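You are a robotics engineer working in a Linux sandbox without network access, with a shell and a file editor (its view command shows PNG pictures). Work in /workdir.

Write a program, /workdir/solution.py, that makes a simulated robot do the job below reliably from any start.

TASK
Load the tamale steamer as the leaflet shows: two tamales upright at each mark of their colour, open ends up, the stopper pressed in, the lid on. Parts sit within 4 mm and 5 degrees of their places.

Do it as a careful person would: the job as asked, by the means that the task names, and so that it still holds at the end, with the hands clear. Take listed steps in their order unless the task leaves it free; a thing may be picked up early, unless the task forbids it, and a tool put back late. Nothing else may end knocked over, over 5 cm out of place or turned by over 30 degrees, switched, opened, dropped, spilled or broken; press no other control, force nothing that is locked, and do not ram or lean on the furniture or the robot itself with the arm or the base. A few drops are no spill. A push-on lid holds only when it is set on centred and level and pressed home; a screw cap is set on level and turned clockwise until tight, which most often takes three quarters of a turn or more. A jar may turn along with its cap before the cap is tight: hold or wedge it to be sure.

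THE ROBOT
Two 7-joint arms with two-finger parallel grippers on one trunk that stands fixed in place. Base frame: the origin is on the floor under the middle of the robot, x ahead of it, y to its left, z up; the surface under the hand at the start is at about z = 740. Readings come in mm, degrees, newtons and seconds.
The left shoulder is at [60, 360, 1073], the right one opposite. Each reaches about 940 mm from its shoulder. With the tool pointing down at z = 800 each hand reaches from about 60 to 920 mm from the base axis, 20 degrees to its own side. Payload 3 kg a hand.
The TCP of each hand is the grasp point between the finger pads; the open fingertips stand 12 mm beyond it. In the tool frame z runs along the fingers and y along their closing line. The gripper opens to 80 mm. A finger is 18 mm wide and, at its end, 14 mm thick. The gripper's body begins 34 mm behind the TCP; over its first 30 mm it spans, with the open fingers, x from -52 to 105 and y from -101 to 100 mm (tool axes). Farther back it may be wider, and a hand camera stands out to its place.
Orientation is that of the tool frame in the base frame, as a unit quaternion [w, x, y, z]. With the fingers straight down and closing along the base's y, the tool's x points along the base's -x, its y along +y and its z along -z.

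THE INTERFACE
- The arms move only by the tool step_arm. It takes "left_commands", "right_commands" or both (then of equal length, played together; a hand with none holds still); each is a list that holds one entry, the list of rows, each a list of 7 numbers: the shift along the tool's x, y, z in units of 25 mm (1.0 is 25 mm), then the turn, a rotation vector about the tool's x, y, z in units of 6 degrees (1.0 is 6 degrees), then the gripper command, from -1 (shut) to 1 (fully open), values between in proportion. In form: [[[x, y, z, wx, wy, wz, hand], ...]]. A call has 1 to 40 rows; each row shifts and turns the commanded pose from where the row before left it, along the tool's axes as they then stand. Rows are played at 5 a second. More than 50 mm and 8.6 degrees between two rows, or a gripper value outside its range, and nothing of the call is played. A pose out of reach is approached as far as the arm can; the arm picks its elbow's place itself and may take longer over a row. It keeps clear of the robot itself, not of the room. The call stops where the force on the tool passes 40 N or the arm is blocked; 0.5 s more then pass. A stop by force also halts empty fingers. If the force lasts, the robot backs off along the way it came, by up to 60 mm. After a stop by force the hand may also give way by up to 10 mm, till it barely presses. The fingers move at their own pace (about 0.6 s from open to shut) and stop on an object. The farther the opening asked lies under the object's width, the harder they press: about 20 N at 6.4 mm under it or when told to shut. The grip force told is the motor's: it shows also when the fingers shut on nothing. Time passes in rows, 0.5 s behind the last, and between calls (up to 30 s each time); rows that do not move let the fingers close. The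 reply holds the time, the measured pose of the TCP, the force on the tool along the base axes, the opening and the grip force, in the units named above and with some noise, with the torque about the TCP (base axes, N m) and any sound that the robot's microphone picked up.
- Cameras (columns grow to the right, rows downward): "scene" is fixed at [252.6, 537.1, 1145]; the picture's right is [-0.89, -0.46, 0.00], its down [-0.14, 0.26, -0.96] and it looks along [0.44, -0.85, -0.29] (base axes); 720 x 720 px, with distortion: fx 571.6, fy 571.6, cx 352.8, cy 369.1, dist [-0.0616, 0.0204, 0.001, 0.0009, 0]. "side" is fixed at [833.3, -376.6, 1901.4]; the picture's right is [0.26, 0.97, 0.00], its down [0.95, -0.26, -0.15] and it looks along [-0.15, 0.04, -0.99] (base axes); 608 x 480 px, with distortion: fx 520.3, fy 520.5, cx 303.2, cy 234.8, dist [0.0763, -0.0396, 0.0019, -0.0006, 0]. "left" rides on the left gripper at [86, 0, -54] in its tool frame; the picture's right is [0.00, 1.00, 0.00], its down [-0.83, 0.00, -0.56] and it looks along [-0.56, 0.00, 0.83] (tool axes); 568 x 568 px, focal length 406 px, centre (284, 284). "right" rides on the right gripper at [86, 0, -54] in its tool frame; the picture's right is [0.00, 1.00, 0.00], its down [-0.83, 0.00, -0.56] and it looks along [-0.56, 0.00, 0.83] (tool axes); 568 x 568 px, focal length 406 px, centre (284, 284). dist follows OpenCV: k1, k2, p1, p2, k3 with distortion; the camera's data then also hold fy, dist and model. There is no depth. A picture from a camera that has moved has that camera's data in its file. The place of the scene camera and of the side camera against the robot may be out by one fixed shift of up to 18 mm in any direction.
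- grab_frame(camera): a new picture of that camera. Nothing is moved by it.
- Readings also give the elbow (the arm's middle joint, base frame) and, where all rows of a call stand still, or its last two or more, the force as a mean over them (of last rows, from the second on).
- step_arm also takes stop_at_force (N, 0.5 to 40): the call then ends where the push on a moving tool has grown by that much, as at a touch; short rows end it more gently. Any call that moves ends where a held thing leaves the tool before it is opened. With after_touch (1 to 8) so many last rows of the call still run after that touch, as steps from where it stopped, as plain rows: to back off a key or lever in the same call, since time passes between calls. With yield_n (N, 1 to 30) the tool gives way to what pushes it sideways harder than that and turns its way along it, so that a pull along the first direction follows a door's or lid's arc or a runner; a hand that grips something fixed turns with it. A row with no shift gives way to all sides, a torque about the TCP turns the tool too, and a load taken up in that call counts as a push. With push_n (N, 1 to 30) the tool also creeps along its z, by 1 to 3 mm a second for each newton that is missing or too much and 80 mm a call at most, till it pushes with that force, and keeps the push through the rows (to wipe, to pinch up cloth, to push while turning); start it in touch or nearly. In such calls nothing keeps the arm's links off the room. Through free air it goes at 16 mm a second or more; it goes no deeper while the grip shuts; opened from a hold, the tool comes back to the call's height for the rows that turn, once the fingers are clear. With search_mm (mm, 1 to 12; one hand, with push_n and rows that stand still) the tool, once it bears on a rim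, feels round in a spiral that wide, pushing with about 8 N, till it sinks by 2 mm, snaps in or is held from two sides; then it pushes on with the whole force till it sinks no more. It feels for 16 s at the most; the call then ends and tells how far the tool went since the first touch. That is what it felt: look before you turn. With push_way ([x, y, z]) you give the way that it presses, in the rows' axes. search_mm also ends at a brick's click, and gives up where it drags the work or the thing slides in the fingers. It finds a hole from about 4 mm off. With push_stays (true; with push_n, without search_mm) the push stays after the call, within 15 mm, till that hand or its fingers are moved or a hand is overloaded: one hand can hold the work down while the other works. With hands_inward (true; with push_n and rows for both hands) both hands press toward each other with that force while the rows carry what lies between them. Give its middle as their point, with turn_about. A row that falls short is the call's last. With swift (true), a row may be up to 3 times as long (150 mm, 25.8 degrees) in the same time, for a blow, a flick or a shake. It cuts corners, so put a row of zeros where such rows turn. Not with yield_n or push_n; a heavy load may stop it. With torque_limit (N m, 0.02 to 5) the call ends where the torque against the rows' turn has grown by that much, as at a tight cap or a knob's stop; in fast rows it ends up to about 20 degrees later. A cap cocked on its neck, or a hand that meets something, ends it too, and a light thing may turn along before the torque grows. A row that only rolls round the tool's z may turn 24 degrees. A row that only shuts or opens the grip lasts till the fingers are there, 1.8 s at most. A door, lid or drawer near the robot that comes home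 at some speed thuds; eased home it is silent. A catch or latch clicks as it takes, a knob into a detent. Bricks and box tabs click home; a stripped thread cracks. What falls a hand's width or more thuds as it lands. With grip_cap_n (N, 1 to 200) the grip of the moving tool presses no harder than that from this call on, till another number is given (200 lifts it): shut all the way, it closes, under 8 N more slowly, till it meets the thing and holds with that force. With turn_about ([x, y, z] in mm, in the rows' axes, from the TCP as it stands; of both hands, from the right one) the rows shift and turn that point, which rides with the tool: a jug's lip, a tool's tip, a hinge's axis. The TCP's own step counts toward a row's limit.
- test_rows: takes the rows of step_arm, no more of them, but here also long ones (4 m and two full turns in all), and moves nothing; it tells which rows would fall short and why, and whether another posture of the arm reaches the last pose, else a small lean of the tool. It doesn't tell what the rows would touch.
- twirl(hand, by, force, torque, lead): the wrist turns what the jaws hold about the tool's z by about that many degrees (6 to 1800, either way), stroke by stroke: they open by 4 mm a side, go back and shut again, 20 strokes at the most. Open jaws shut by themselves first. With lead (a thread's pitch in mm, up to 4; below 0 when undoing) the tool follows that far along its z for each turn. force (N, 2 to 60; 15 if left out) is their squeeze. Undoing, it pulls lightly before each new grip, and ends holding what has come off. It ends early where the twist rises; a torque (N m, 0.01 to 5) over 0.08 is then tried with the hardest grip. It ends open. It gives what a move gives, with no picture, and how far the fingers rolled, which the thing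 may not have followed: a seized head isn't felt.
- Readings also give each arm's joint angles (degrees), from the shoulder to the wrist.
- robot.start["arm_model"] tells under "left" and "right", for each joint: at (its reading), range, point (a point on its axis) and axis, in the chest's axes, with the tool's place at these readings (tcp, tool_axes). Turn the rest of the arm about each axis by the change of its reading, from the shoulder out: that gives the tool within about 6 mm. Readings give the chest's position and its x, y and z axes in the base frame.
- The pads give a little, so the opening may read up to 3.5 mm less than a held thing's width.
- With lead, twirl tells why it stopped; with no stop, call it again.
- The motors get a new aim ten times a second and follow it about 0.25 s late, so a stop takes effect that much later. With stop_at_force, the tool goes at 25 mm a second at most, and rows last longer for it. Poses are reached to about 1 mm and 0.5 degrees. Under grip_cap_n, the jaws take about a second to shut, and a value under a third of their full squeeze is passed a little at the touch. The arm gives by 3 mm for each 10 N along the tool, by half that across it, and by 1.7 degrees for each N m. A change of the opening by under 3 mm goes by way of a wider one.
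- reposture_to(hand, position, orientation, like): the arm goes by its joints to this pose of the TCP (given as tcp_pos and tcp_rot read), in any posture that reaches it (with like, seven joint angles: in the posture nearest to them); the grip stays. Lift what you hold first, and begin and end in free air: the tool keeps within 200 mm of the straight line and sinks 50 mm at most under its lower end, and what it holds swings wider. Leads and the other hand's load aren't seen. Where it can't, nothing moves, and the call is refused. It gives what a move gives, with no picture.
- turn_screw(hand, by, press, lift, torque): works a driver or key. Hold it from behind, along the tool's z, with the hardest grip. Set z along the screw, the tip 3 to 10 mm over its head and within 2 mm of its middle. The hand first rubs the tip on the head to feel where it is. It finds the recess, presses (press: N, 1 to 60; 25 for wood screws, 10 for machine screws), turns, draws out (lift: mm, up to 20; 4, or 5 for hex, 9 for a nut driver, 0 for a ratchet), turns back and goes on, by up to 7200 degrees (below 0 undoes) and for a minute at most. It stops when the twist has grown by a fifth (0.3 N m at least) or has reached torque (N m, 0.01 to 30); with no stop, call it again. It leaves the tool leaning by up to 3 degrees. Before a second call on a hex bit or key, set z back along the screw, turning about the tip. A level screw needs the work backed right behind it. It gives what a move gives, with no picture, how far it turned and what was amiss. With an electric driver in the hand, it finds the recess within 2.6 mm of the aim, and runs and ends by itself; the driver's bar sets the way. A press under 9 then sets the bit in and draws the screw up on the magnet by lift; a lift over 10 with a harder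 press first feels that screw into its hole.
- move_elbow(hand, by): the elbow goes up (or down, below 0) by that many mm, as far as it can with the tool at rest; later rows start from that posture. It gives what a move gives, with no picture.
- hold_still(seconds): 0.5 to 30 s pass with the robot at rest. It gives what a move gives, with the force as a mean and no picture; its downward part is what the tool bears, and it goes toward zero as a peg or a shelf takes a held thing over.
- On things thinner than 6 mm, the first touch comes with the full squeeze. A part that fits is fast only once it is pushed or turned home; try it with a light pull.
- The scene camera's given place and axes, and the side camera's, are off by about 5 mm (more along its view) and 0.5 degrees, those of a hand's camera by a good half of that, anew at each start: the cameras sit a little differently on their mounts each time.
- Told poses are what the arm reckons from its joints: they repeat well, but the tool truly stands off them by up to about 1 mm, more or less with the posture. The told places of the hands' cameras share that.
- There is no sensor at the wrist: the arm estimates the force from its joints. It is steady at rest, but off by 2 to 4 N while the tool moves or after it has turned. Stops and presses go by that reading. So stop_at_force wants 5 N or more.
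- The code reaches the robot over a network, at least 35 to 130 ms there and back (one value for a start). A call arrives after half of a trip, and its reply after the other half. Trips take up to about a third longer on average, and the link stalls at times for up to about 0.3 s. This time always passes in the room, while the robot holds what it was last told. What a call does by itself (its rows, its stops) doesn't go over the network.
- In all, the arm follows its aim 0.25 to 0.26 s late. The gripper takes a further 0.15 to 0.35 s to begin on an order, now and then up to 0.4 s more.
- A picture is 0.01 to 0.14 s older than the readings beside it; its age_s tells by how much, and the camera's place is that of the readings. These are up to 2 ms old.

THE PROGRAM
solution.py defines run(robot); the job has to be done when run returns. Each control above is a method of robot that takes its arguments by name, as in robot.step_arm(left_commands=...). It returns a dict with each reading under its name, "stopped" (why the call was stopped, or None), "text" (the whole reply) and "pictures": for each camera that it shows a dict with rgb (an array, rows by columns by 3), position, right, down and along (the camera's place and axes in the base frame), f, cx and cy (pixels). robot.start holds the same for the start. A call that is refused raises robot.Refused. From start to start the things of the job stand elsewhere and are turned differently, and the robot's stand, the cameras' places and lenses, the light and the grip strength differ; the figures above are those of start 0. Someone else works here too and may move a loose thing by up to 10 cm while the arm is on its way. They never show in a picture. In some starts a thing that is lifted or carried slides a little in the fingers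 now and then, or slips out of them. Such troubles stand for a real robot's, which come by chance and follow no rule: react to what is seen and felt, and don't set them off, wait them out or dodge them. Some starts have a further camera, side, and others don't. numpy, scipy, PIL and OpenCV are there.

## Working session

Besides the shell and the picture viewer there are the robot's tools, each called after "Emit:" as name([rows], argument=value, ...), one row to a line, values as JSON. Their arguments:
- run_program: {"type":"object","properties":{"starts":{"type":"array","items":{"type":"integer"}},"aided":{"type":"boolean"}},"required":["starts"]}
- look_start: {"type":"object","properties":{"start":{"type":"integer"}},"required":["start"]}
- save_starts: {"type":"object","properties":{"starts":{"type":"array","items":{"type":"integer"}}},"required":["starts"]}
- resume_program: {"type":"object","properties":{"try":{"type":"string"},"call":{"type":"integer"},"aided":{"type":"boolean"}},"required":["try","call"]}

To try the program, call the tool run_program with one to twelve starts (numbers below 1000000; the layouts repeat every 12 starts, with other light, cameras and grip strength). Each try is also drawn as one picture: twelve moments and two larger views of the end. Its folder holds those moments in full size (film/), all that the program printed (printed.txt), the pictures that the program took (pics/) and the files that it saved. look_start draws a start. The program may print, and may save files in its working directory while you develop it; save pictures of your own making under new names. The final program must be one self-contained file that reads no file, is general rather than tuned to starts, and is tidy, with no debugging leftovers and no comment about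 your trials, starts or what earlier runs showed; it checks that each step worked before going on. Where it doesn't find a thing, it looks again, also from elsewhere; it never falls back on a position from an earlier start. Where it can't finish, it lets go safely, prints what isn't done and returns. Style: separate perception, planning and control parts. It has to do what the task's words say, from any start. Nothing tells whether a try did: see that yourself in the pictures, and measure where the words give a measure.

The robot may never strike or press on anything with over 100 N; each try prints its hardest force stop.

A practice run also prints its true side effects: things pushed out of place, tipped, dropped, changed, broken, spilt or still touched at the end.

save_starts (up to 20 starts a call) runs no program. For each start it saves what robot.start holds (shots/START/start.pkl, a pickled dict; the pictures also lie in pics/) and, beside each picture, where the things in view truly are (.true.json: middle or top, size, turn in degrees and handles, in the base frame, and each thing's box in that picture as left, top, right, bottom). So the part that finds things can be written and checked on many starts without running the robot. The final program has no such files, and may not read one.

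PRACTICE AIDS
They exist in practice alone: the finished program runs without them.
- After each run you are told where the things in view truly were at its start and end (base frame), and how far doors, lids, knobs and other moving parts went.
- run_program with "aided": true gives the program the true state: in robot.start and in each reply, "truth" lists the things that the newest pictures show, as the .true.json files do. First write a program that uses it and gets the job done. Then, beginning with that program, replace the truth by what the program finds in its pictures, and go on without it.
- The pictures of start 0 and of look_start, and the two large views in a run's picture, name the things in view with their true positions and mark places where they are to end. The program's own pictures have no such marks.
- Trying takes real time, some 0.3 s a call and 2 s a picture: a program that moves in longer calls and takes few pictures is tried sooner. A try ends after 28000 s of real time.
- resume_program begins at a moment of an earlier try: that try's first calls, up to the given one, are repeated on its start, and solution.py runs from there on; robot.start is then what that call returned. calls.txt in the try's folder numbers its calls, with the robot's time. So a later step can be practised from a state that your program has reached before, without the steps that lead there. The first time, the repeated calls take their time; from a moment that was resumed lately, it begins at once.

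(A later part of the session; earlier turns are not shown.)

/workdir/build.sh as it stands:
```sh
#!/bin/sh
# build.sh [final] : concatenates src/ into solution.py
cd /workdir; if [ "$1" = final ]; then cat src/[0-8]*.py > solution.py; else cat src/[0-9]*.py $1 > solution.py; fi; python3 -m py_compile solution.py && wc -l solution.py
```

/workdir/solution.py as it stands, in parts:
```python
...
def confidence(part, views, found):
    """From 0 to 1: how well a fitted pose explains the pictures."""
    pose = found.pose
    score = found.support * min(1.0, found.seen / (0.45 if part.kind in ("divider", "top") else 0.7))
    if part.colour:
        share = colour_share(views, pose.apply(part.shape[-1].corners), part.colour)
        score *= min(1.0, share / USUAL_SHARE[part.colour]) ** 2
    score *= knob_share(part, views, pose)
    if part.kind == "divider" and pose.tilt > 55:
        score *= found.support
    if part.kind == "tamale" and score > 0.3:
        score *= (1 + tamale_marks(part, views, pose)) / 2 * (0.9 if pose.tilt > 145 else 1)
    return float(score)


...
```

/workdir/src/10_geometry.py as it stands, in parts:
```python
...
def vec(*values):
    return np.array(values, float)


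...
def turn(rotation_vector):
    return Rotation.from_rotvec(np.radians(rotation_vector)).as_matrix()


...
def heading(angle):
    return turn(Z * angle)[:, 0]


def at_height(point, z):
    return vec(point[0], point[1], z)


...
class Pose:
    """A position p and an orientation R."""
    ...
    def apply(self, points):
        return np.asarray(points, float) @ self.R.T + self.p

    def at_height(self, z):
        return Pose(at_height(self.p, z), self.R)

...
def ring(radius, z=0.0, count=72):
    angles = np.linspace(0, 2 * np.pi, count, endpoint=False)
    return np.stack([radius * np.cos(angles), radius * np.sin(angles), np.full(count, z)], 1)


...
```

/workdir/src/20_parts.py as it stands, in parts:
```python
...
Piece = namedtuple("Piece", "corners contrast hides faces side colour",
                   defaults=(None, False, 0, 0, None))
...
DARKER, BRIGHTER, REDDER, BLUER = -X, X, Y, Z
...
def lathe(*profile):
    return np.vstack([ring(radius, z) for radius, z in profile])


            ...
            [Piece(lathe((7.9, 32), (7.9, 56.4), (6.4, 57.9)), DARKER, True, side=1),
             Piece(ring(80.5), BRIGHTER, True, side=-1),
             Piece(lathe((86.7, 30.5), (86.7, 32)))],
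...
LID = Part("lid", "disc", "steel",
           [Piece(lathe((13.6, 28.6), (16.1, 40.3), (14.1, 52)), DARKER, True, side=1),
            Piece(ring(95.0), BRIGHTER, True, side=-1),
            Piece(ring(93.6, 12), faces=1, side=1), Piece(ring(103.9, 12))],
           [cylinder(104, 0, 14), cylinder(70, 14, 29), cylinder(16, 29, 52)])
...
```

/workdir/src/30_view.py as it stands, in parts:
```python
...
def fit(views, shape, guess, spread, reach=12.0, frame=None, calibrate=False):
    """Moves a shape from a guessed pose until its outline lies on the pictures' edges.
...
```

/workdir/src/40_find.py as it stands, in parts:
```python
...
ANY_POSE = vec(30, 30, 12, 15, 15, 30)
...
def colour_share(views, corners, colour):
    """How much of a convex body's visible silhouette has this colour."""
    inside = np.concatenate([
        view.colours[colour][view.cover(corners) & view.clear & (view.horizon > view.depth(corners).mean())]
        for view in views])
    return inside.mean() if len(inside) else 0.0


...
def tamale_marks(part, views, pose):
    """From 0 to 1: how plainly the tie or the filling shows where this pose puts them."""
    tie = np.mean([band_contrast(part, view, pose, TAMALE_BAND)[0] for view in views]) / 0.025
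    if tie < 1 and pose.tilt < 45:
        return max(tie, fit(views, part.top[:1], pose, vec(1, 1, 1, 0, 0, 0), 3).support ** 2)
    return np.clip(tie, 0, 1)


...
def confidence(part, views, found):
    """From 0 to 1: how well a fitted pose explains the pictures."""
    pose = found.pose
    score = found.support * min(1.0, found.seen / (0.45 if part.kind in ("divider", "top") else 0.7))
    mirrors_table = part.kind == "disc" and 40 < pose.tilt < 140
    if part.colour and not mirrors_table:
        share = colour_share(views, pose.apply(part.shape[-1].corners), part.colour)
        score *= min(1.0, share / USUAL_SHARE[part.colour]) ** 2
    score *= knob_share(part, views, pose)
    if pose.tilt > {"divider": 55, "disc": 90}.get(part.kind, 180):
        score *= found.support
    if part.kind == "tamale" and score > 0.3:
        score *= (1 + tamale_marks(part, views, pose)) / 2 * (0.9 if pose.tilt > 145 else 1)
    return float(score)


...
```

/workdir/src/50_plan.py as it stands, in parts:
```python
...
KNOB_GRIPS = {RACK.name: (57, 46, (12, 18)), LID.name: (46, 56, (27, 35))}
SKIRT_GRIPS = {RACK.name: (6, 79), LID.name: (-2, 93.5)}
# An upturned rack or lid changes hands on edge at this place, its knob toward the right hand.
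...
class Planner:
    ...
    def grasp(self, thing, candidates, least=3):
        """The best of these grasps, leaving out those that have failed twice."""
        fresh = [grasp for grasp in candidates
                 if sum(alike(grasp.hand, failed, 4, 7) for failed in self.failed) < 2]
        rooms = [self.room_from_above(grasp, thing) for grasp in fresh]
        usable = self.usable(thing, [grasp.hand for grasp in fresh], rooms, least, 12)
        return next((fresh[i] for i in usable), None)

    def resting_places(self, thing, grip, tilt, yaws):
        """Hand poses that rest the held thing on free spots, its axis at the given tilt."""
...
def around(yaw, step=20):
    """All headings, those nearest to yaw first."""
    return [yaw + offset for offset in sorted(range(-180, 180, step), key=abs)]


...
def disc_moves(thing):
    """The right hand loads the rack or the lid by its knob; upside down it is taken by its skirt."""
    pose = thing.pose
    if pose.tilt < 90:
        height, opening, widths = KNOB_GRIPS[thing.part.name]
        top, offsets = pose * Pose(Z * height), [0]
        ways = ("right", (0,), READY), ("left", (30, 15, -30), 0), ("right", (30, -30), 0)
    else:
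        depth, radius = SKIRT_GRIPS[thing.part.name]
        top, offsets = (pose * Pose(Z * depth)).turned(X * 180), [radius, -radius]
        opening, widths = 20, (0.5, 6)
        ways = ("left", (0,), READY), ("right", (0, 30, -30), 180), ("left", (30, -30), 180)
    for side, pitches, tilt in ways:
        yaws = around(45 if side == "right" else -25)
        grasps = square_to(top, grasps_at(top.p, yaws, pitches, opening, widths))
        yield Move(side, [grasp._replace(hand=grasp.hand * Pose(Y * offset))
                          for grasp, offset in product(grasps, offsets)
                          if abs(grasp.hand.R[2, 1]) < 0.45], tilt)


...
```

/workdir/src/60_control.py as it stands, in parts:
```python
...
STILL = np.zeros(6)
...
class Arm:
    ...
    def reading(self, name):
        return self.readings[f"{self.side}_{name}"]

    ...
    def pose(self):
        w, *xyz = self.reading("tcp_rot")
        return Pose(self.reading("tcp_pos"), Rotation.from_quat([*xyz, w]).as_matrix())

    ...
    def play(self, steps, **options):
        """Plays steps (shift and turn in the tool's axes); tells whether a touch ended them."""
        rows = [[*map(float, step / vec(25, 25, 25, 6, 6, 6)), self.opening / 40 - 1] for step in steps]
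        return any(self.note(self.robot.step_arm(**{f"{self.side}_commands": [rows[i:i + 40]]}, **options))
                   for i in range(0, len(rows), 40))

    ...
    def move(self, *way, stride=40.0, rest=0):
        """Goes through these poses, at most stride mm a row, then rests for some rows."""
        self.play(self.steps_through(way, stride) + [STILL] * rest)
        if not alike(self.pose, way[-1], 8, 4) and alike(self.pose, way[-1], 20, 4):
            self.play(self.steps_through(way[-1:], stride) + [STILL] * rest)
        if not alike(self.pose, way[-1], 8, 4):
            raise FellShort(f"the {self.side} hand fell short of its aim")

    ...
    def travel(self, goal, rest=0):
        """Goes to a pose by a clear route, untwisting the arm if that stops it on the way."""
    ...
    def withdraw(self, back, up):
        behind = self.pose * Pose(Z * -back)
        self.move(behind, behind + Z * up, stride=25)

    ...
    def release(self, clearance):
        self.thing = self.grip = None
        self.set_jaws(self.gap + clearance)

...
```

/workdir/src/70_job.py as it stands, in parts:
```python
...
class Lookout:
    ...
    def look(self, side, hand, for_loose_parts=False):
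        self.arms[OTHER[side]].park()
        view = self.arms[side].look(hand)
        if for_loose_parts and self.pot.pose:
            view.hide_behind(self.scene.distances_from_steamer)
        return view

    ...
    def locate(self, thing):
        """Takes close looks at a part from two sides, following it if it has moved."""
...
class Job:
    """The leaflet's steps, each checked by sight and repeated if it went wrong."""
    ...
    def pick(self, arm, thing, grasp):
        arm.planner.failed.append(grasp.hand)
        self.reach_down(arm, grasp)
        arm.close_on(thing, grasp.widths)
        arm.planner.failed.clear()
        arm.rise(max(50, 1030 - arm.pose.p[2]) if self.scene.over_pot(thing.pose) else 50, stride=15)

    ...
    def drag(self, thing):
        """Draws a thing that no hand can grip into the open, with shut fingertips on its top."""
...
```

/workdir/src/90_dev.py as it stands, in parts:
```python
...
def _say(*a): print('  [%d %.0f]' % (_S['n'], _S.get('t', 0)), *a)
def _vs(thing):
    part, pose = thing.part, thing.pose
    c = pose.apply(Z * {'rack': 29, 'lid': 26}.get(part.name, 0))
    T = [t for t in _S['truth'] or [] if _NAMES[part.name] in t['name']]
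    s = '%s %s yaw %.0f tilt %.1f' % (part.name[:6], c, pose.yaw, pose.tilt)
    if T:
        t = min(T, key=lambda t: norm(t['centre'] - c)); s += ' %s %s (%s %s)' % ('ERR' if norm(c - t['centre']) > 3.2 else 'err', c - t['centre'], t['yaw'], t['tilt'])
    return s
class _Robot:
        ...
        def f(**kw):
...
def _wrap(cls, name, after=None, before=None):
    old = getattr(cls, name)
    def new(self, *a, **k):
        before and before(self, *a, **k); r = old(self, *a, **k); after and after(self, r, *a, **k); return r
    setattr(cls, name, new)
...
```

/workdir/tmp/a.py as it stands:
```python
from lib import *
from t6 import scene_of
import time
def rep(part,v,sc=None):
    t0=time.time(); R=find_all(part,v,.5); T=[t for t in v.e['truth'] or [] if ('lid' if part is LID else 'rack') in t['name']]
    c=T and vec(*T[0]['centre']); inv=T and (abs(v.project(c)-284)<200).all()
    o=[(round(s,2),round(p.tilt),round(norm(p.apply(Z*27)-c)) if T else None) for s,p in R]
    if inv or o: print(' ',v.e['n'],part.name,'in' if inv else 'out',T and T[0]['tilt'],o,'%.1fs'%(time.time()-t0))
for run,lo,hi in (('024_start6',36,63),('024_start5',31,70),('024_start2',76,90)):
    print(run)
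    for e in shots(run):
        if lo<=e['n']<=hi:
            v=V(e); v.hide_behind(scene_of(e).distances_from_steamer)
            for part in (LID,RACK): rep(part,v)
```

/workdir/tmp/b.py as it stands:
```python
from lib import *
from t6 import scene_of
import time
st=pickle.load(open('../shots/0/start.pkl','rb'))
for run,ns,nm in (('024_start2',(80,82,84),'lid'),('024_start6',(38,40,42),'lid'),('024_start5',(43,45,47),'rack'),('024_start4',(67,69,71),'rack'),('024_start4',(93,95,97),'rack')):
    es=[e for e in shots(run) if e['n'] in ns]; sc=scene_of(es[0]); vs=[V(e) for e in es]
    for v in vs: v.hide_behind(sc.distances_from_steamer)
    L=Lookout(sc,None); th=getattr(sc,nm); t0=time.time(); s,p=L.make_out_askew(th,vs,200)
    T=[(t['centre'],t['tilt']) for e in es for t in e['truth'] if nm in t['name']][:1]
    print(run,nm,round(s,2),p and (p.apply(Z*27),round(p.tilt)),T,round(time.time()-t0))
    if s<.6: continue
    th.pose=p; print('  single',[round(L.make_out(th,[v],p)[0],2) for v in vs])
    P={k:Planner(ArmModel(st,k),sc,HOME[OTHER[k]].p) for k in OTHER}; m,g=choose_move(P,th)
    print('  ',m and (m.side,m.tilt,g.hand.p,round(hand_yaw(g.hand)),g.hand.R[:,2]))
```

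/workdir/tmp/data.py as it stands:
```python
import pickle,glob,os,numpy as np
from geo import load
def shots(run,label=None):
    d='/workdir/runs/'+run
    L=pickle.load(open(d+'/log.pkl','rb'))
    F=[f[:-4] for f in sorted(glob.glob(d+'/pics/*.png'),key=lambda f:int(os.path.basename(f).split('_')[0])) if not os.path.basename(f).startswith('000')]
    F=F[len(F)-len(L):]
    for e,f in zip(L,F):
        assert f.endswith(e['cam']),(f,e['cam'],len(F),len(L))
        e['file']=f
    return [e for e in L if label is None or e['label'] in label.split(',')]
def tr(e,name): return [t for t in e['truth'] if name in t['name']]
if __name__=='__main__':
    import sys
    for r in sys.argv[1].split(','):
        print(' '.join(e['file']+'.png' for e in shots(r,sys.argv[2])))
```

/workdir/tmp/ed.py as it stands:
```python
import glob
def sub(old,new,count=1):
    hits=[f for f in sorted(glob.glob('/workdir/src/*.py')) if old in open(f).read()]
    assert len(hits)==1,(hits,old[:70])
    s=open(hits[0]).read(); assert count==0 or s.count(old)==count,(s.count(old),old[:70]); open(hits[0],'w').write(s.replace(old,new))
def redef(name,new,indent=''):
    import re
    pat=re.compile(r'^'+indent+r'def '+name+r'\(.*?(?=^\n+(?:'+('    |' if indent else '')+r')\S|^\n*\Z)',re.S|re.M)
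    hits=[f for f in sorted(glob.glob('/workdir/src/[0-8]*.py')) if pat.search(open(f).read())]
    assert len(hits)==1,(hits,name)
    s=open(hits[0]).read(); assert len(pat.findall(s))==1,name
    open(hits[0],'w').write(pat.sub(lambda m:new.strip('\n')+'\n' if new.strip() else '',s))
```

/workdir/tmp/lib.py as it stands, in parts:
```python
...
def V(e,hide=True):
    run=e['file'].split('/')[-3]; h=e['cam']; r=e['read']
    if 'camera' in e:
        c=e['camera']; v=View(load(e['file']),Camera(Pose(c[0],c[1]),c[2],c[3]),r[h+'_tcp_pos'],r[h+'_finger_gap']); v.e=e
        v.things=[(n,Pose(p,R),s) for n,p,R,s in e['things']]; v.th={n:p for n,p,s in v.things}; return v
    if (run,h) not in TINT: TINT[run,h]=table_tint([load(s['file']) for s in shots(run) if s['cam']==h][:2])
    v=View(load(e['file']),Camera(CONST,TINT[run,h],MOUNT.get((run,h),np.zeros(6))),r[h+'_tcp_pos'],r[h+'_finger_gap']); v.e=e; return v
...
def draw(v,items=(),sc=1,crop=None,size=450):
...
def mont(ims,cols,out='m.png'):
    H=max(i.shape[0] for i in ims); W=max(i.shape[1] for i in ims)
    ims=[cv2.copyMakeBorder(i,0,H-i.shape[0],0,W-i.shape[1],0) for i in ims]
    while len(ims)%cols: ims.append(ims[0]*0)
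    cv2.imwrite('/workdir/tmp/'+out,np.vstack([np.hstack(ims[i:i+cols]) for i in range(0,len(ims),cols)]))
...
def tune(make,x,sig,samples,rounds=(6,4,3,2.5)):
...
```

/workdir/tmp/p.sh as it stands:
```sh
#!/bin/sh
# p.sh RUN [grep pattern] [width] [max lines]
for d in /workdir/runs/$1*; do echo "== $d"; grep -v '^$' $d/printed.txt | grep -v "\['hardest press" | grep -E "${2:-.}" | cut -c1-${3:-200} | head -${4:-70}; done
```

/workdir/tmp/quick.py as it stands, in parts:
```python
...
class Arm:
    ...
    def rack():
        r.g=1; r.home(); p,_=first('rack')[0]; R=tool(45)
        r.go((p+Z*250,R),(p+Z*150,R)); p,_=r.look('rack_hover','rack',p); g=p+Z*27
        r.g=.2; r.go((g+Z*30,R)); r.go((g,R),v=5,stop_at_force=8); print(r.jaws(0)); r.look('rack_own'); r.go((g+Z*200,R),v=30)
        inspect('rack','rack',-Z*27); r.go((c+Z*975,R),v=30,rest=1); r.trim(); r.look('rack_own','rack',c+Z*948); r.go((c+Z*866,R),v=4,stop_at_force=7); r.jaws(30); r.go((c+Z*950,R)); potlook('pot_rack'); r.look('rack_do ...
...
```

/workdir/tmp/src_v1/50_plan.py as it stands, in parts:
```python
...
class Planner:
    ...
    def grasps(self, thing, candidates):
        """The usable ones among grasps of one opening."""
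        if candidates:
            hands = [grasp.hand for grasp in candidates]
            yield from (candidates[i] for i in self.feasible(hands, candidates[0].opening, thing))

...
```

```bash
cd /workdir/tmp; cat > e.py <<'E'
from ed import *
sub('Piece(ring(80.5)','Piece(ring(77.5), DARKER, side=-1), Piece(ring(80.5)')
sub('Piece(ring(95.0)','Piece(ring(92.0), DARKER, side=-1), Piece(ring(95.0)')
sub('''    if pose.tilt > {"divider": 55, "disc": 90}.get(part.kind, 180):
        score *= found.support
''','''    if part.kind == "divider" and pose.tilt > 55:
        score *= found.support
''')
sub('''        score *= (1 + tamale_marks(part, views, pose)) / 2 * (0.9 if pose.tilt > 145 else 1)
    return float(score)''','''        score *= (1 + tamale_marks(part, views, pose)) / 2
    return float(score) * (0.9 if part.kind in ("tamale", "disc") and pose.tilt > 145 else 1)''')
E
python3 e.py; python3 b.py | grep -v '^   '; python3 a.py | grep -E '\[\(' | cut -c1-70 | paste - - 
```

```text
024_start2 lid 0.76 (array([ 678.66, -208.92,  845.28]), 73) [([678.0, -208.0, 844.0], 74)] 12
  single [0.95, 0.98, 0.67]
024_start6 lid 0.74 (array([544.36,  16.01, 767.96]), 172) [([544.0, 16.0, 767.0], 172)] 12
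  single [0.65, 0.8, 0.73]
024_start5 rack 0.89 (array([577.97,  12.27, 772.04]), 180) [([578.0, 12.0, 769.0], 180)] 11
  single [0.89, 0.9, 0.89]
024_start4 rack 0.92 (array([703.79, -76.57, 823.12]), 57) [([702.0, -75.0, 824.0], 57)] 8
  single [0.98, 1.0, 0.98]
024_start4 rack 0.16 (array([870.52, -24.37, 784.99]), 174) [([440.0, -375.0, 769.0], 0)] 7
  36 lid in 172 [(0.83, 172, 1)] 1.5s	  38 lid in 172 [(0.66, 174, 3)] 2.1s
  40 lid in 172 [(0.8, 172, 1)] 1.4s	  40 rack in 0 [(0.75, 0, 2)] 1.1s
  42 lid in 172 [(0.73, 172, 1)] 1.7s	  42 rack in 0 [(0.54, 0, 2)] 1.4s
  44 lid out 172 [(0.77, 178, 2)] 1.0s	  46 lid in 172 [(0.86, 172, 1)] 2.3s
  48 lid in 172 [(0.79, 172, 1)] 1.1s	  50 lid in 172 [(0.77, 172, 1)] 1.3s
  55 lid in 172 [(0.82, 172, 1)] 1.7s	  55 rack in 0 [(0.72, 0, 1)] 0.8s
  31 rack out 180 [(0.5, 166, 312)] 0.9s	  33 lid out 0 [(0.97, 0, 2)] 1.0s
  35 lid in 0 [(1.0, 0, 2)] 1.0s	  35 rack in 180 [(0.83, 179, 2)] 2.1s
  37 lid in 0 [(0.98, 0, 2)] 1.0s	  39 lid in 0 [(0.96, 0, 2)] 1.5s
  39 rack in 180 [(0.76, 0, 34)] 1.4s	  41 lid in 0 [(0.93, 0, 2)] 1.4s
  41 rack in 180 [(0.9, 180, 3)] 1.4s	  43 lid out 0 [(1.0, 0, 3)] 1.4s
  43 rack in 180 [(0.53, 165, 11)] 1.7s	  45 lid in 0 [(0.96, 0, 3)] 2.0s
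  47 rack in 180 [(0.89, 179, 3)] 1.0s	  49 lid in 0 [(0.97, 0, 2)] 2.4s
  49 rack out 180 [(0.78, 180, 3)] 1.8s	  51 lid in 0 [(0.96, 0, 4)] 1.4s
  51 rack in 180 [(0.89, 180, 3)] 2.0s	  53 lid in 0 [(0.99, 0, 3)] 1.5s
  62 lid in 0 [(0.97, 0, 4)] 2.6s	  62 rack in 180 [(0.89, 179, 4)] 2.4s
  64 lid in 0 [(0.96, 0, 4)] 2.8s	  66 lid out 0 [(0.91, 0, 3)] 2.1s
  66 rack in 180 [(0.88, 180, 4)] 1.8s	  68 lid in 0 [(0.84, 0, 3)] 2.0s
  68 rack in 180 [(0.89, 180, 4)] 1.6s	  80 lid in 74 [(0.54, 157, 708)] 2.0s
  84 rack in 0 [(1.0, 0, 3)] 1.9s	
```

```bash
cd /workdir; cp tmp/x.py tmp/x_disc.py; cat > tmp/x.py <<'E'
LIMIT = 700
_survey = Job.survey
def flip(j, t):
    for _ in range(3):
        j.lookout.locate(t)
        for m in list(disc_moves(t))[1:]:
            g = j.planners[m.side].grasp(t, m.grasps[:18])
            if g: break
        if g: break
        j.drag(t)
    arm = j.arms[m.side]; j.pick(arm, t, g)
    hand = next(arm.planner.resting_places(t, arm.grip, 98, around(110 if m.side == 'left' else -110)[:3]))
    arm.travel(hand + Z * 35); arm.move(hand + Z * 3); arm.release(30); arm.withdraw(170, 80); t.flipped = True; _say('flipped', m.side)
_take = Job.take
def take(j, t): (_take if hasattr(t, 'flipped') else flip)(j, t)
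Job.take = take
def survey(j):
    _survey(j); s = j.scene
    s.next_part = lambda: next((t for t in (s.rack, s.lid) if not t.seated and t.troubles < 3), None)
    return True
Job.survey = survey
_wrap(Job, 'present_disc', lambda j, r: _say('presented', _vs(j.left.thing), j.left.grip.p, j.left.grip.R[:, 2] * 57, j.left.gap))
E
./build.sh tmp/x.py
```

```text
2113 solution.py
```

Emit:
run_program(starts=[6,5,10], aided=true)

```text
start 6: the program ran to its end; ended at 309 s after 146 calls; force stops 0; side effects: none; picture: runs/025_start6/film.png
truly, at the start (base frame, mm): steaming rack middle [441.0, -23.0, 769.0], turned 9.0 degrees; wide divider middle [777.0, 141.0, 788.0], turned -5.0 degrees; narrow divider middle [781.0, 189.0, 788.0], turned -5.0 degrees; banana leaf tamale middle [621.0, -455.0, 760.0], turned -115.0 degrees; banana leaf tamale middle [704.0, -578.0, 760.0], turned -119.0 degrees; corn husk tamale middle [590.0, -517.0, 760.0], turned -116.0 degrees; corn husk tamale middle [526.0, -642.0, 760.0], turned -118.0 degrees; banana leaf tamale middle [559.0, -578.0, 760.0], turned -115.0 degrees; banana leaf tamale middle [642.0, -701.0, 760.0], turned -119.0 degrees; corn husk tamale middle [737.0, -514.0, 760.0], turned -116.0 degrees; corn husk tamale middle [674.0, -639.0, 760.0], turned -118.0 degrees; steamer lid middle [833.0, 1.0, 766.0], turned -88.0 degrees; filler stopper middle [549.0, -209.0, 754.0], turned 165.0 degrees; tamale tray middle [631.0, -578.0, 746.0], turned -117.0 degrees; steamer pot middle [747.0, -240.0, 820.0], turned -90.0 degrees
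truly, at the end (base frame, mm): steaming rack middle [766.0, -240.0, 773.0], turned 156.0 degrees; wide divider middle [777.0, 141.0, 788.0], turned -5.0 degrees; narrow divider middle [781.0, 189.0, 788.0], turned -5.0 degrees; banana leaf tamale middle [621.0, -455.0, 760.0], turned -115.0 degrees; banana leaf tamale middle [704.0, -578.0, 760.0], turned -119.0 degrees; corn husk tamale middle [590.0, -517.0, 760.0], turned -116.0 degrees; corn husk tamale middle [526.0, -642.0, 760.0], turned -118.0 degrees; banana leaf tamale middle [559.0, -578.0, 760.0], turned -115.0 degrees; banana leaf tamale middle [642.0, -701.0, 760.0], turned -119.0 degrees; corn husk tamale middle [737.0, -514.0, 760.0], turned -116.0 degrees; corn husk tamale middle [674.0, -639.0, 760.0], turned -118.0 degrees; steamer lid middle [766.0, -240.0, 918.0], turned 55.0 degrees; filler stopper middle [549.0, -209.0, 754.0], turned 165.0 degrees; crank nut middle [545.0, 380.0, 748.0], turned -90.0 degrees; mill crank middle [547.0, 493.0, 777.0], turned -87.0 degrees; corn hopper middle [650.0, 370.0, 767.0], turned -90.0 degrees

start 5: the program ran to its end; ended at 343 s after 157 calls; force stops 0; side effects: none; picture: runs/025_start5/film.png
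truly, at the start (base frame, mm): steaming rack middle [538.0, 71.0, 769.0], turned 43.0 degrees; wide divider middle [785.0, 145.0, 788.0], turned -1.0 degrees; narrow divider middle [786.0, 193.0, 788.0], turned -1.0 degrees; banana leaf tamale middle [611.0, -485.0, 760.0], turned -85.0 degrees; banana leaf tamale middle [745.0, -552.0, 760.0], turned -89.0 degrees; corn husk tamale middle [615.0, -555.0, 760.0], turned -86.0 degrees; corn husk tamale middle [621.0, -694.0, 760.0], turned -88.0 degrees; banana leaf tamale middle [618.0, -623.0, 760.0], turned -85.0 degrees; banana leaf tamale middle [751.0, -689.0, 760.0], turned -89.0 degrees; corn husk tamale middle [741.0, -480.0, 760.0], turned -86.0 degrees; corn husk tamale middle [748.0, -620.0, 760.0], turned -88.0 degrees; steamer lid middle [881.0, -14.0, 766.0], turned -92.0 degrees; filler stopper middle [545.0, -223.0, 754.0], turned 56.0 degrees; tamale tray middle [680.0, -587.0, 746.0], turned -87.0 degrees; cone strainer middle [160.0, -645.0, 765.0], turned -180.0 degrees
truly, at the end (base frame, mm): steaming rack middle [766.0, -240.0, 773.0], turned -163.0 degrees; wide divider middle [785.0, 145.0, 788.0], turned -1.0 degrees; narrow divider middle [786.0, 193.0, 788.0], turned -1.0 degrees; banana leaf tamale middle [611.0, -485.0, 760.0], turned -85.0 degrees; banana leaf tamale middle [745.0, -552.0, 760.0], turned -89.0 degrees; corn husk tamale middle [615.0, -555.0, 760.0], turned -86.0 degrees; corn husk tamale middle [621.0, -694.0, 760.0], turned -88.0 degrees; banana leaf tamale middle [618.0, -623.0, 760.0], turned -85.0 degrees; banana leaf tamale middle [751.0, -689.0, 760.0], turned -89.0 degrees; corn husk tamale middle [741.0, -480.0, 760.0], turned -86.0 degrees; corn husk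 tamale middle [748.0, -620.0, 760.0], turned -88.0 degrees; steamer lid middle [463.0, -9.0, 769.0], turned -7.0 degrees; filler stopper middle [545.0, -223.0, 754.0], turned 56.0 degrees; crank nut middle [545.0, 380.0, 748.0], turned -90.0 degrees; mill crank middle [547.0, 493.0, 777.0], turned -87.0 degrees; corn hopper middle [650.0, 370.0, 767.0], turned -90.0 degrees

start 10: the program ran to its end; ended at 386 s after 169 calls; force stops 0; side effects: none; picture: runs/025_start10/film.png
truly, at the start (base frame, mm): steaming rack middle [434.0, -112.0, 769.0], turned -22.0 degrees; wide divider middle [789.0, 161.0, 788.0], turned 25.0 degrees; narrow divider middle [769.0, 205.0, 788.0], turned 25.0 degrees; banana leaf tamale middle [610.0, -431.0, 760.0], turned -87.0 degrees; banana leaf tamale middle [741.0, -502.0, 760.0], turned -91.0 degrees; corn husk tamale middle [611.0, -501.0, 760.0], turned -88.0 degrees; corn husk tamale middle [613.0, -641.0, 760.0], turned -90.0 degrees; banana leaf tamale middle [612.0, -569.0, 760.0], turned -87.0 degrees; banana leaf tamale middle [743.0, -640.0, 760.0], turned -91.0 degrees; corn husk tamale middle [740.0, -430.0, 760.0], turned -88.0 degrees; corn husk tamale middle [742.0, -570.0, 760.0], turned -90.0 degrees; steamer lid middle [861.0, -11.0, 766.0], turned -86.0 degrees; filler stopper middle [586.0, -175.0, 754.0], turned 82.0 degrees; cone strainer middle [160.0, -645.0, 765.0], turned -180.0 degrees; steamer pot middle [747.0, -240.0, 820.0], turned -90.0 degrees; divider holder middle [779.0, 183.0, 751.0], turned 25.0 degrees
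truly, at the end (base frame, mm): steaming rack middle [765.0, -239.0, 773.0], turned 119.0 degrees; wide divider middle [789.0, 161.0, 788.0], turned 25.0 degrees; narrow divider middle [769.0, 205.0, 788.0], turned 25.0 degrees; banana leaf tamale middle [610.0, -431.0, 760.0], turned -87.0 degrees; banana leaf tamale middle [741.0, -502.0, 760.0], turned -91.0 degrees; corn husk tamale middle [611.0, -501.0, 760.0], turned -88.0 degrees; corn husk tamale middle [613.0, -641.0, 760.0], turned -90.0 degrees; banana leaf tamale middle [612.0, -569.0, 760.0], turned -87.0 degrees; banana leaf tamale middle [743.0, -640.0, 760.0], turned -91.0 degrees; corn husk tamale middle [740.0, -430.0, 760.0], turned -88.0 degrees; corn husk tamale middle [742.0, -570.0, 760.0], turned -90.0 degrees; steamer lid middle [510.0, 4.0, 768.0], turned -42.0 degrees; filler stopper middle [586.0, -175.0, 754.0], turned 82.0 degrees; crank nut middle [545.0, 380.0, 748.0], turned -90.0 degrees; mill crank middle [547.0, 493.0, 777.0], turned -87.0 degrees; corn hopper middle [650.0, 370.0, 767.0], turned -90.0 degrees
```

```bash
cd /workdir; tmp/p.sh 025 . 190 35
```

```text
== /workdir/runs/025_start10
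  [17 35] pot [ 764.3 -240.   739.9] -0.0 [ 0.2 -0.1  2.1  0.  -0.1  0. ] dict_values([[135, 315], [45, 225]]) []
  [17 35] STEP rack 1 
  [34 66] flipped left
  [54 109] presented rack [518.9  -8.4 950.8] yaw 179 tilt 90.3 err [-0.1 -0.4 -1.2] (180.0 90) [  9.3 -78.6  -6. ] [ 0.3 -0.1 57. ] 1.0
  [77 157] judge rack True [-0.1 -0.5  6.6] [-0.7 -0.3 -0. ] sup 0.93 pot [ 763.9 -240.2  739.4] -0.0  0.7 ERR [-1.3 -1.4  6.1] (119.0 0)
  [77 157] STEP lid 12 
  [81 165] drag lid [860.1 -11.8 763.9] yaw -1 tilt 0.0 err [-0.9 -0.8 -2.1] (-86.0 0)
  [105 222] flipped left
  [116 246] askew 60 0.64 (array([513.7,  -0.1, 791.8]), 155)
  [116 246] locate lid [507.9  -9.3 768.1] yaw 96 tilt 155.3 err [-0.1 -0.3 -0.9] (-46.0 156) score 0.64
Loading the lid: the fingers closed to 12 mm, not on the lid.
  [139 307] askew 60 0.63 (array([510.2,   5.1, 791.4]), 155)
  [139 307] locate lid [505.2  -4.5 767.8] yaw -2 tilt 155.4 err [-0.8 -0.5 -0.2] (-41.0 156) score 0.63
Loading the lid: the fingers closed to 12 mm, not on the lid.
  [158 355] askew 60 0.64 (array([512.5,   8.2, 791.6]), 155)
  [158 355] locate lid [507.4  -1.3 767.9] yaw -137 tilt 155.4 err [-0.6 -0.3 -0.1] (-42.0 156) score 0.64
Loading the lid: the fingers closed to 12 mm, not on the lid.
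Not in place: stopper, wide divider, narrow divider, banana leaf tamale, banana leaf tamale, banana leaf tamale, banana leaf tamale, corn husk tamale, corn husk tamale, corn husk tamale, cor
== /workdir/runs/025_start5
  [17 35] pot [ 765.2 -239.9  740.8] 0.2 [-0.2  0.4 -0.7  0.1  0.3  0. ] dict_values([[135, 315], [45, 225]]) []
  [17 35] STEP rack 1 
  [34 67] flipped left
  [55 115] presented rack [521.  -10.5 964.9] yaw -0 tilt 90.2 err [ 0.   0.5 -0.1] (-180.0 90) [ -5.  -78.4  -4.6] [ 0.5  0.1 57. ] 0.8
  [75 155] judge rack True [ 0.  -1.5  2.8] [-1.   0.3 -0. ] sup 0.86 pot [ 764.8 -239.5  740.7] 0.1  1.1 ERR [-1.  -0.5  3.4] (-163.0 0)
  [75 155] STEP lid 12 
  [79 163] drag lid [880.5 -13.9 765.7] yaw -3 tilt 0.0 err [-0.5  0.1 -0.3] (-92.0 0)
  [107 229] flipped left
  [115 248] locate lid [481.9  12.9 768.7] yaw 170 tilt 155.7 err [-0.1 -0.1 -0.3] (-1.0 156) score 0.71
Loading the lid: the fingers closed to 0 mm, not on the lid.
  [128 275] locate lid [467.6  15.2 769.1] yaw 165 tilt 155.7 err [0.6 0.2 0.1] (-14.0 156) score 0.74
Loading the lid: the fingers closed to 0 mm, not on the lid.
  [149 317] askew 60 0.67 (array([457.9, -15.8, 793. ]), 156)
  [149 317] locate lid [459.3  -5.2 769.3] yaw 114 tilt 155.6 err [ 0.3 -0.2  0.3] (-9.0 156) score 0.67
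Loading the lid: the fingers closed to 12 mm, not on the lid.
Not in place: stopper, wide divider, narrow divider, banana leaf tamale, banana leaf tamale, banana leaf tamale, banana leaf tamale, corn husk tamale, corn husk tamale, corn husk tamale, cor
== /workdir/runs/025_start6
  [17 35] pot [ 765.7 -239.7  741.5] 0.1 [ 3.7 -1.3 -1.3  0.1  0.2 -0.1] dict_values([[135, 315], [45, 225]]) []
  [17 35] STEP rack 1 
  [34 66] flipped left
  [56 114] presented rack [519.2 -11.  962. ] yaw -2 tilt 90.9 err [ 0.2  0.  -0. ] (180.0 91) [ -2.6 -79.4  -4.7] [ 0.9 -0.1 57. ] 2.8
  [80 157] judge rack True [-0.2 -1.8  4.1] [-1.1  0.5  0. ] sup 0.88 pot [ 765.5 -239.1  741.7] 0.1  1.2 ERR [-0.4 -0.4  5.8] (156.0 0)
  [80 157] STEP lid 12 
  [95 189] flipped left
  [108 223] askew 60 0.66 (array([498.9, -37.9, 794.6]), 179)
  [108 223] locate lid [498.7 -37.3 768.6] yaw -7 tilt 178.6 err [0.7 0.7 2.6] (-28.0 180) score 0.66
  [118 256] presented lid [517.4  17.1 963.6] yaw -14 tilt 89.4 err [0.4 1.1 0.6] (107.0 89) [ -3.6 -89.  -20.5] [ -0.6 -15.6  54.8] 1.4
  [139 298] !! step_arm right [765.9, -240.1, 936.7] [-1.5, -0.6, 2.5]  []
  [145 306] judge lid True [ 0.7 -1.3  0.1] [-0.2 -0.1  0. ] sup 0.98 pot [ 765.5 -239.1  741.7] 0.1  0.2 err [ 0.2 -0.4  0.8] (55.0 0)
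Not in place: stopper, wide divider, narrow divider, banana leaf tamale, banana leaf tamale, banana leaf tamale, banana leaf tamale, corn husk tamale, corn husk tamale, corn husk tamale, cor
```

```bash
cd /workdir; cat tmp/mkresume.py; cd tmp; python3 - <<'E'
from ed import *
sub('LID.name: (-2, 93.5)','LID.name: (-2.5, 92)')
sub('opening, widths = 20, (0.5, 6)','opening, widths = 15, (0.5, 6)')
E
cd ..; cp tmp/x.py tmp/x_flip.py; cat >> tmp/x.py <<'E'
def survey(j):
    _survey(j); s = j.scene; s.rack.flipped = True
    s.next_part = lambda: next((t for t in (s.rack, s.lid) if not t.seated and t.troubles < 3), None)
    return True
Job.survey = survey
def _jaws(a, r, o):
    if o == 0 and a.gap < 14:
        _say('gap', a.gap, a.reading('finger_force'), a.pose.p, a.pose.R[:, 1] * 10); a.look(); a.play([STILL] * 3); _say(a.gap)
_wrap(Arm, 'set_jaws', _jaws)
E
./build.sh tmp/x.py
```

```text
# mkresume.py RUN CALL [extra.py] : builds solution.py with the job state of that moment
import sys,pickle,os
run,call=sys.argv[1],int(sys.argv[2])
L=pickle.load(open(f'/workdir/runs/{run}/log.pkl','rb')); st=pickle.load(open('/workdir/shots/1/start.pkl','rb'))
e=([e for e in L if e['n']>=call] or L[-1:])[0]
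S=dict(arm_model=st['arm_model'],cams=e['cams'],full=e['full'],tray=e['tray'],n=call)
open('/workdir/tmp/state.py','w').write('\nSTATE = _pk.loads(%r)\n'%pickle.dumps(S)+(open(sys.argv[3]).read() if len(sys.argv)>3 else ''))
os.system('/workdir/build.sh tmp/state.py'); print(e['n'],e['step'])
2122 solution.py
```

Emit:
run_program(starts=[5,10], aided=true)

```text
start 5: the program ran to its end; ended at 295 s after 123 calls; force stops 0; side effects: none; picture: runs/026_start5/film.png
truly, at the start (base frame, mm): steaming rack middle [538.0, 71.0, 769.0], turned 43.0 degrees; wide divider middle [785.0, 145.0, 788.0], turned -1.0 degrees; narrow divider middle [786.0, 193.0, 788.0], turned -1.0 degrees; banana leaf tamale middle [611.0, -485.0, 760.0], turned -85.0 degrees; banana leaf tamale middle [745.0, -552.0, 760.0], turned -89.0 degrees; corn husk tamale middle [615.0, -555.0, 760.0], turned -86.0 degrees; corn husk tamale middle [621.0, -694.0, 760.0], turned -88.0 degrees; banana leaf tamale middle [618.0, -623.0, 760.0], turned -85.0 degrees; banana leaf tamale middle [751.0, -689.0, 760.0], turned -89.0 degrees; corn husk tamale middle [741.0, -480.0, 760.0], turned -86.0 degrees; corn husk tamale middle [748.0, -620.0, 760.0], turned -88.0 degrees; steamer lid middle [881.0, -14.0, 766.0], turned -92.0 degrees; filler stopper middle [545.0, -223.0, 754.0], turned 56.0 degrees; tamale tray middle [680.0, -587.0, 746.0], turned -87.0 degrees; cone strainer middle [160.0, -645.0, 765.0], turned -180.0 degrees
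truly, at the end (base frame, mm): steaming rack middle [765.0, -240.0, 773.0], turned 54.0 degrees; wide divider middle [785.0, 145.0, 788.0], turned -1.0 degrees; narrow divider middle [786.0, 193.0, 788.0], turned -1.0 degrees; banana leaf tamale middle [611.0, -485.0, 760.0], turned -85.0 degrees; banana leaf tamale middle [745.0, -552.0, 760.0], turned -89.0 degrees; corn husk tamale middle [615.0, -555.0, 760.0], turned -86.0 degrees; corn husk tamale middle [621.0, -694.0, 760.0], turned -88.0 degrees; banana leaf tamale middle [618.0, -623.0, 760.0], turned -85.0 degrees; banana leaf tamale middle [751.0, -689.0, 760.0], turned -89.0 degrees; corn husk tamale middle [741.0, -480.0, 760.0], turned -86.0 degrees; corn husk tamale middle [748.0, -620.0, 760.0], turned -88.0 degrees; steamer lid middle [475.0, 9.0, 769.0], turned -16.0 degrees; filler stopper middle [545.0, -223.0, 754.0], turned 56.0 degrees; crank nut middle [545.0, 380.0, 748.0], turned -90.0 degrees; mill crank middle [547.0, 493.0, 777.0], turned -87.0 degrees; corn hopper middle [650.0, 370.0, 767.0], turned -90.0 degrees

start 10: the program ran to its end; ended at 265 s after 120 calls; force stops 0; side effects: none; picture: runs/026_start10/film.png
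truly, at the start (base frame, mm): steaming rack middle [434.0, -112.0, 769.0], turned -22.0 degrees; wide divider middle [789.0, 161.0, 788.0], turned 25.0 degrees; narrow divider middle [769.0, 205.0, 788.0], turned 25.0 degrees; banana leaf tamale middle [610.0, -431.0, 760.0], turned -87.0 degrees; banana leaf tamale middle [741.0, -502.0, 760.0], turned -91.0 degrees; corn husk tamale middle [611.0, -501.0, 760.0], turned -88.0 degrees; corn husk tamale middle [613.0, -641.0, 760.0], turned -90.0 degrees; banana leaf tamale middle [612.0, -569.0, 760.0], turned -87.0 degrees; banana leaf tamale middle [743.0, -640.0, 760.0], turned -91.0 degrees; corn husk tamale middle [740.0, -430.0, 760.0], turned -88.0 degrees; corn husk tamale middle [742.0, -570.0, 760.0], turned -90.0 degrees; steamer lid middle [861.0, -11.0, 766.0], turned -86.0 degrees; filler stopper middle [586.0, -175.0, 754.0], turned 82.0 degrees; cone strainer middle [160.0, -645.0, 765.0], turned -180.0 degrees; steamer pot middle [747.0, -240.0, 820.0], turned -90.0 degrees; divider holder middle [779.0, 183.0, 751.0], turned 25.0 degrees
truly, at the end (base frame, mm): steaming rack middle [765.0, -239.0, 773.0], turned -12.0 degrees; wide divider middle [789.0, 161.0, 788.0], turned 25.0 degrees; narrow divider middle [769.0, 205.0, 788.0], turned 25.0 degrees; banana leaf tamale middle [610.0, -431.0, 760.0], turned -87.0 degrees; banana leaf tamale middle [741.0, -502.0, 760.0], turned -91.0 degrees; corn husk tamale middle [611.0, -501.0, 760.0], turned -88.0 degrees; corn husk tamale middle [613.0, -641.0, 760.0], turned -90.0 degrees; banana leaf tamale middle [612.0, -569.0, 760.0], turned -87.0 degrees; banana leaf tamale middle [743.0, -640.0, 760.0], turned -91.0 degrees; corn husk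 tamale middle [740.0, -430.0, 760.0], turned -88.0 degrees; corn husk tamale middle [742.0, -570.0, 760.0], turned -90.0 degrees; steamer lid middle [766.0, -239.0, 918.0], turned 101.0 degrees; filler stopper middle [586.0, -175.0, 754.0], turned 82.0 degrees; crank nut middle [545.0, 380.0, 748.0], turned -90.0 degrees; mill crank middle [547.0, 493.0, 777.0], turned -87.0 degrees; corn hopper middle [650.0, 370.0, 767.0], turned -90.0 degrees
```

```bash
cd /workdir; tmp/p.sh 026 . 170 35
```

```text
== /workdir/runs/026_start10
  [17 35] pot [ 764.4 -240.   739.8] -0.0 [ 0.3 -0.1  2.1  0.  -0.1  0. ] dict_values([[135, 315], [45, 225]]) []
  [17 35] STEP rack 1 
  [37 74] judge rack True [-0.2 -0.9  5.8] [-1.2 -0.6  0. ] sup 0.88 pot [ 764.3 -239.8  739.4] -0.1  1.3 ERR [-1.2 -1.1  5.2] (-12.0 0)
  [37 74] STEP lid 12 
  [41 82] drag lid [859.8 -11.9 764. ] yaw 4 tilt 0.0 err [-1.2 -0.9 -2. ] (-86.0 0)
  [69 144] flipped left
  [78 168] askew 200 0.62 (array([525. ,  20.6, 792.3]), 155)
  [82 188] askew 60 0.65 (array([525.3,  20.6, 791.8]), 155)
  [82 188] locate lid [520.8  10.8 768.1] yaw 165 tilt 155.5 err [-0.2 -0.2 -0.9] (-71.0 156) score 0.64
  [87 208] gap 3.0 37.7 [490.2 -54.5 831.8] [ 3.8  8.2 -4.2]
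  [89 209] 3.0
  [95 222] presented lid [523.7  13.1 961.8] yaw -177 tilt 91.4 err [-0.3  1.1 -0.2] (-165.0 91) [ -3.1  90.8 -16.2] [ 1.4 12.8 55.5] 2.6
  [113 254] !! step_arm right [765.7, -239.4, 935.4] [0.6, -0.6, 0.1]  []
  [119 262] judge lid True [ 0.5 -0.3  0.5] [0.2 0.1 0. ] sup 0.98 pot [ 764.3 -239.8  739.4] -0.1  0.2 err [-1.2 -1.2 -1.1] (101.0 0)
Not in place: stopper, wide divider, narrow divider, banana leaf tamale, banana leaf tamale, banana leaf tamale, banana leaf tamale, corn husk tamale, corn husk tamale, c
== /workdir/runs/026_start5
  [17 37] pot [ 765.1 -239.9  740.8] 0.2 [-0.2  0.4 -0.7  0.2  0.3 -0. ] dict_values([[135, 315], [45, 225]]) []
  [17 37] STEP rack 1 
  [28 60] confirm [0.6 1.7 1. ] sup 0.68
  [37 76] judge rack True [-0.3 -1.7  2.5] [-1.1  0.2  0. ] sup 0.90 pot [ 764.5 -239.5  740.8] 0.1  1.1 ERR [-0.6 -0.7  3.3] (54.0 0)
  [37 76] STEP lid 12 
  [41 84] drag lid [880.5 -14.2 765.5] yaw -3 tilt 0.0 err [-0.5 -0.2 -0.5] (-92.0 0)
  [71 161] flipped left
Loading the lid: it can't be made out.
Loading the lid: it can't be made out.
Loading the lid: it can't be made out.
Not in place: stopper, wide divider, narrow divider, banana leaf tamale, banana leaf tamale, banana leaf tamale, banana leaf tamale, corn husk tamale, corn husk tamale, c
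```

```bash
cd /workdir/tmp; cat > c.py <<'E'
from lib import *
from t6 import scene_of
ims=[]
for run,ns,c in (('026_start5',range(72,80),(475,9,769)),('026_start10',range(76,83),(521,11,769))):
    es=[e for e in shots(run) if e['n'] in ns][:3]; vs=[V(e) for e in es]
    best=max((fit(vs,LID.shape,Pose(c,turn(heading(a)*156))*Pose(Z*-26),ANY_POSE,6) for a in range(0,360,15)),key=lambda f:f.support)
    print(best.pose.apply(Z*26),best.pose.tilt,[(v.e['n'],v.e['cam'],round(f.support,2),round(f.seen,2),round(colour_share([v],best.pose.apply(LID.shape[-1].corners),'steel'),2)) for v in vs for f in [fit([v],LID.shape,best.pose,ANY_POSE/10,3)]])
    ims+=[draw(v,[(LID.shape,best.pose)],sc=.85) for v in vs]
mont(ims,3)
E
python3 c.py
```

```text
[475.11   8.9  768.75] 155.66212014034596 [(74, 'right', np.float64(0.81), np.float64(0.93), np.float64(1.0)), (76, 'right', np.float64(0.78), np.float64(1.0), np.float64(0.98)), (78, 'right', np.float64(0.6), np.float64(1.0), np.float64(1.0))]
[520.85  10.68 768.1 ] 155.46213174425583 [(76, 'right', np.float64(0.78), np.float64(1.0), np.float64(0.99)), (78, 'right', np.float64(0.62), np.float64(1.0), np.float64(0.98)), (80, 'right', np.float64(0.72), np.float64(1.0), np.float64(1.0))]
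```

View /workdir/tmp/m.png

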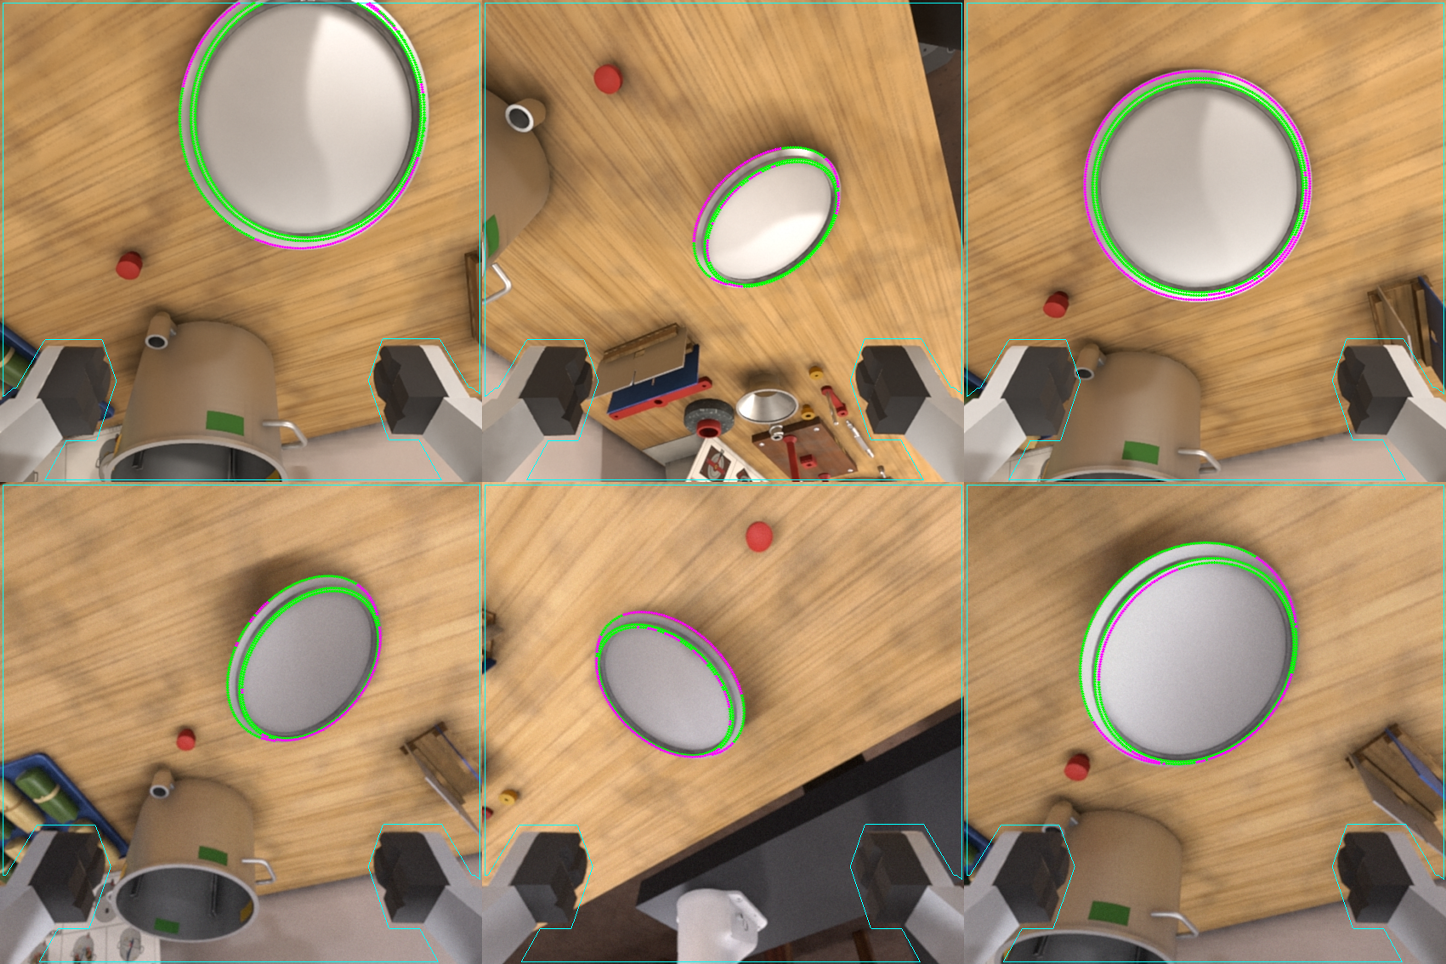

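```bash
cd /workdir/tmp; cat > c.py <<'E'
from lib import *
S=[]
for run,ns,c,tl in (('026_start5',range(72,80),(475,9,769),156),('026_start10',range(76,83),(521,11,769),156),('024_start6',range(36,43),(544,16,767),172)):
    es=[e for e in shots(run) if e['n'] in ns][:4]; vs=[V(e) for e in es]
    best=max((fit(vs,LID.shape,Pose(c,turn(heading(a)*tl))*Pose(Z*-26),ANY_POSE,6) for a in range(0,360,15)),key=lambda f:f.support)
    S.append([vs,best.pose,vec(3,3,3,1,1,1)])
mk=lambda x,v=None:[Piece(ring(x[2],0),DARKER),Piece(ring(x[0],0),BRIGHTER,True),Piece(lathe((x[3],x[1]),(103.9,12)))]
x=tune(mk,[95,8,92,103.9],1,S,(3,2.5,2.5,2.5))
for s in S: print(s[1].apply(Z*26),[round(fit([v],mk(x),s[1],ANY_POSE/10,3).support,2) for v in s[0]])
for run in ('026_start5','026_start10','024_start6','024_start2'):
    es=[e for e in shots(run,'close_view') if e['step']=='lid'][:2]; vs=[V(e) for e in es]; c=next(t['centre'] for t in es[0]['truth'] if 'lid' in t['name'])
    for sh in (LID.shape,LID.shape[:-1]+mk(x)[-1:]):
        f=fit(vs,sh,Pose(at_height(c,740)),ANY_POSE,6); print(run,f.pose.p-at_height(c,740),round(f.pose.tilt,1),round(f.support,2),end=' | ')
    print()
E
python3 c.py
```

```text
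tuned [94.67, 7.96, 91.69, 104.1] med 0.2
[474.85   8.92 769.4 ] [np.float64(0.97), np.float64(0.8), np.float64(0.95)]
[520.56  10.74 768.51] [np.float64(0.76), np.float64(0.66), np.float64(0.81), np.float64(0.71)]
[544.45  16.01 768.9 ] [np.float64(0.93), np.float64(0.91), np.float64(0.94), np.float64(0.93)]
026_start5 [-0.45 -0.2  -0.6 ] 0.1 0.95 | 026_start5 [ 0.32 -0.24 -0.05] 0.8 0.77 | 
026_start10 [-1.27 -0.85 -1.88] 0.1 0.86 | 026_start10 [-0.49 -0.9  -1.38] 1.0 0.78 | 
024_start6 [0.29 0.09 1.04] 0.3 1.0 | 024_start6 [0.66 0.25 1.05] 0.1 1.0 | 
024_start2 [-0.58  0.19  0.1 ] 0.1 0.9 | 024_start2 [ 0.03 -0.01  0.73] 0.8 0.86 | 
```

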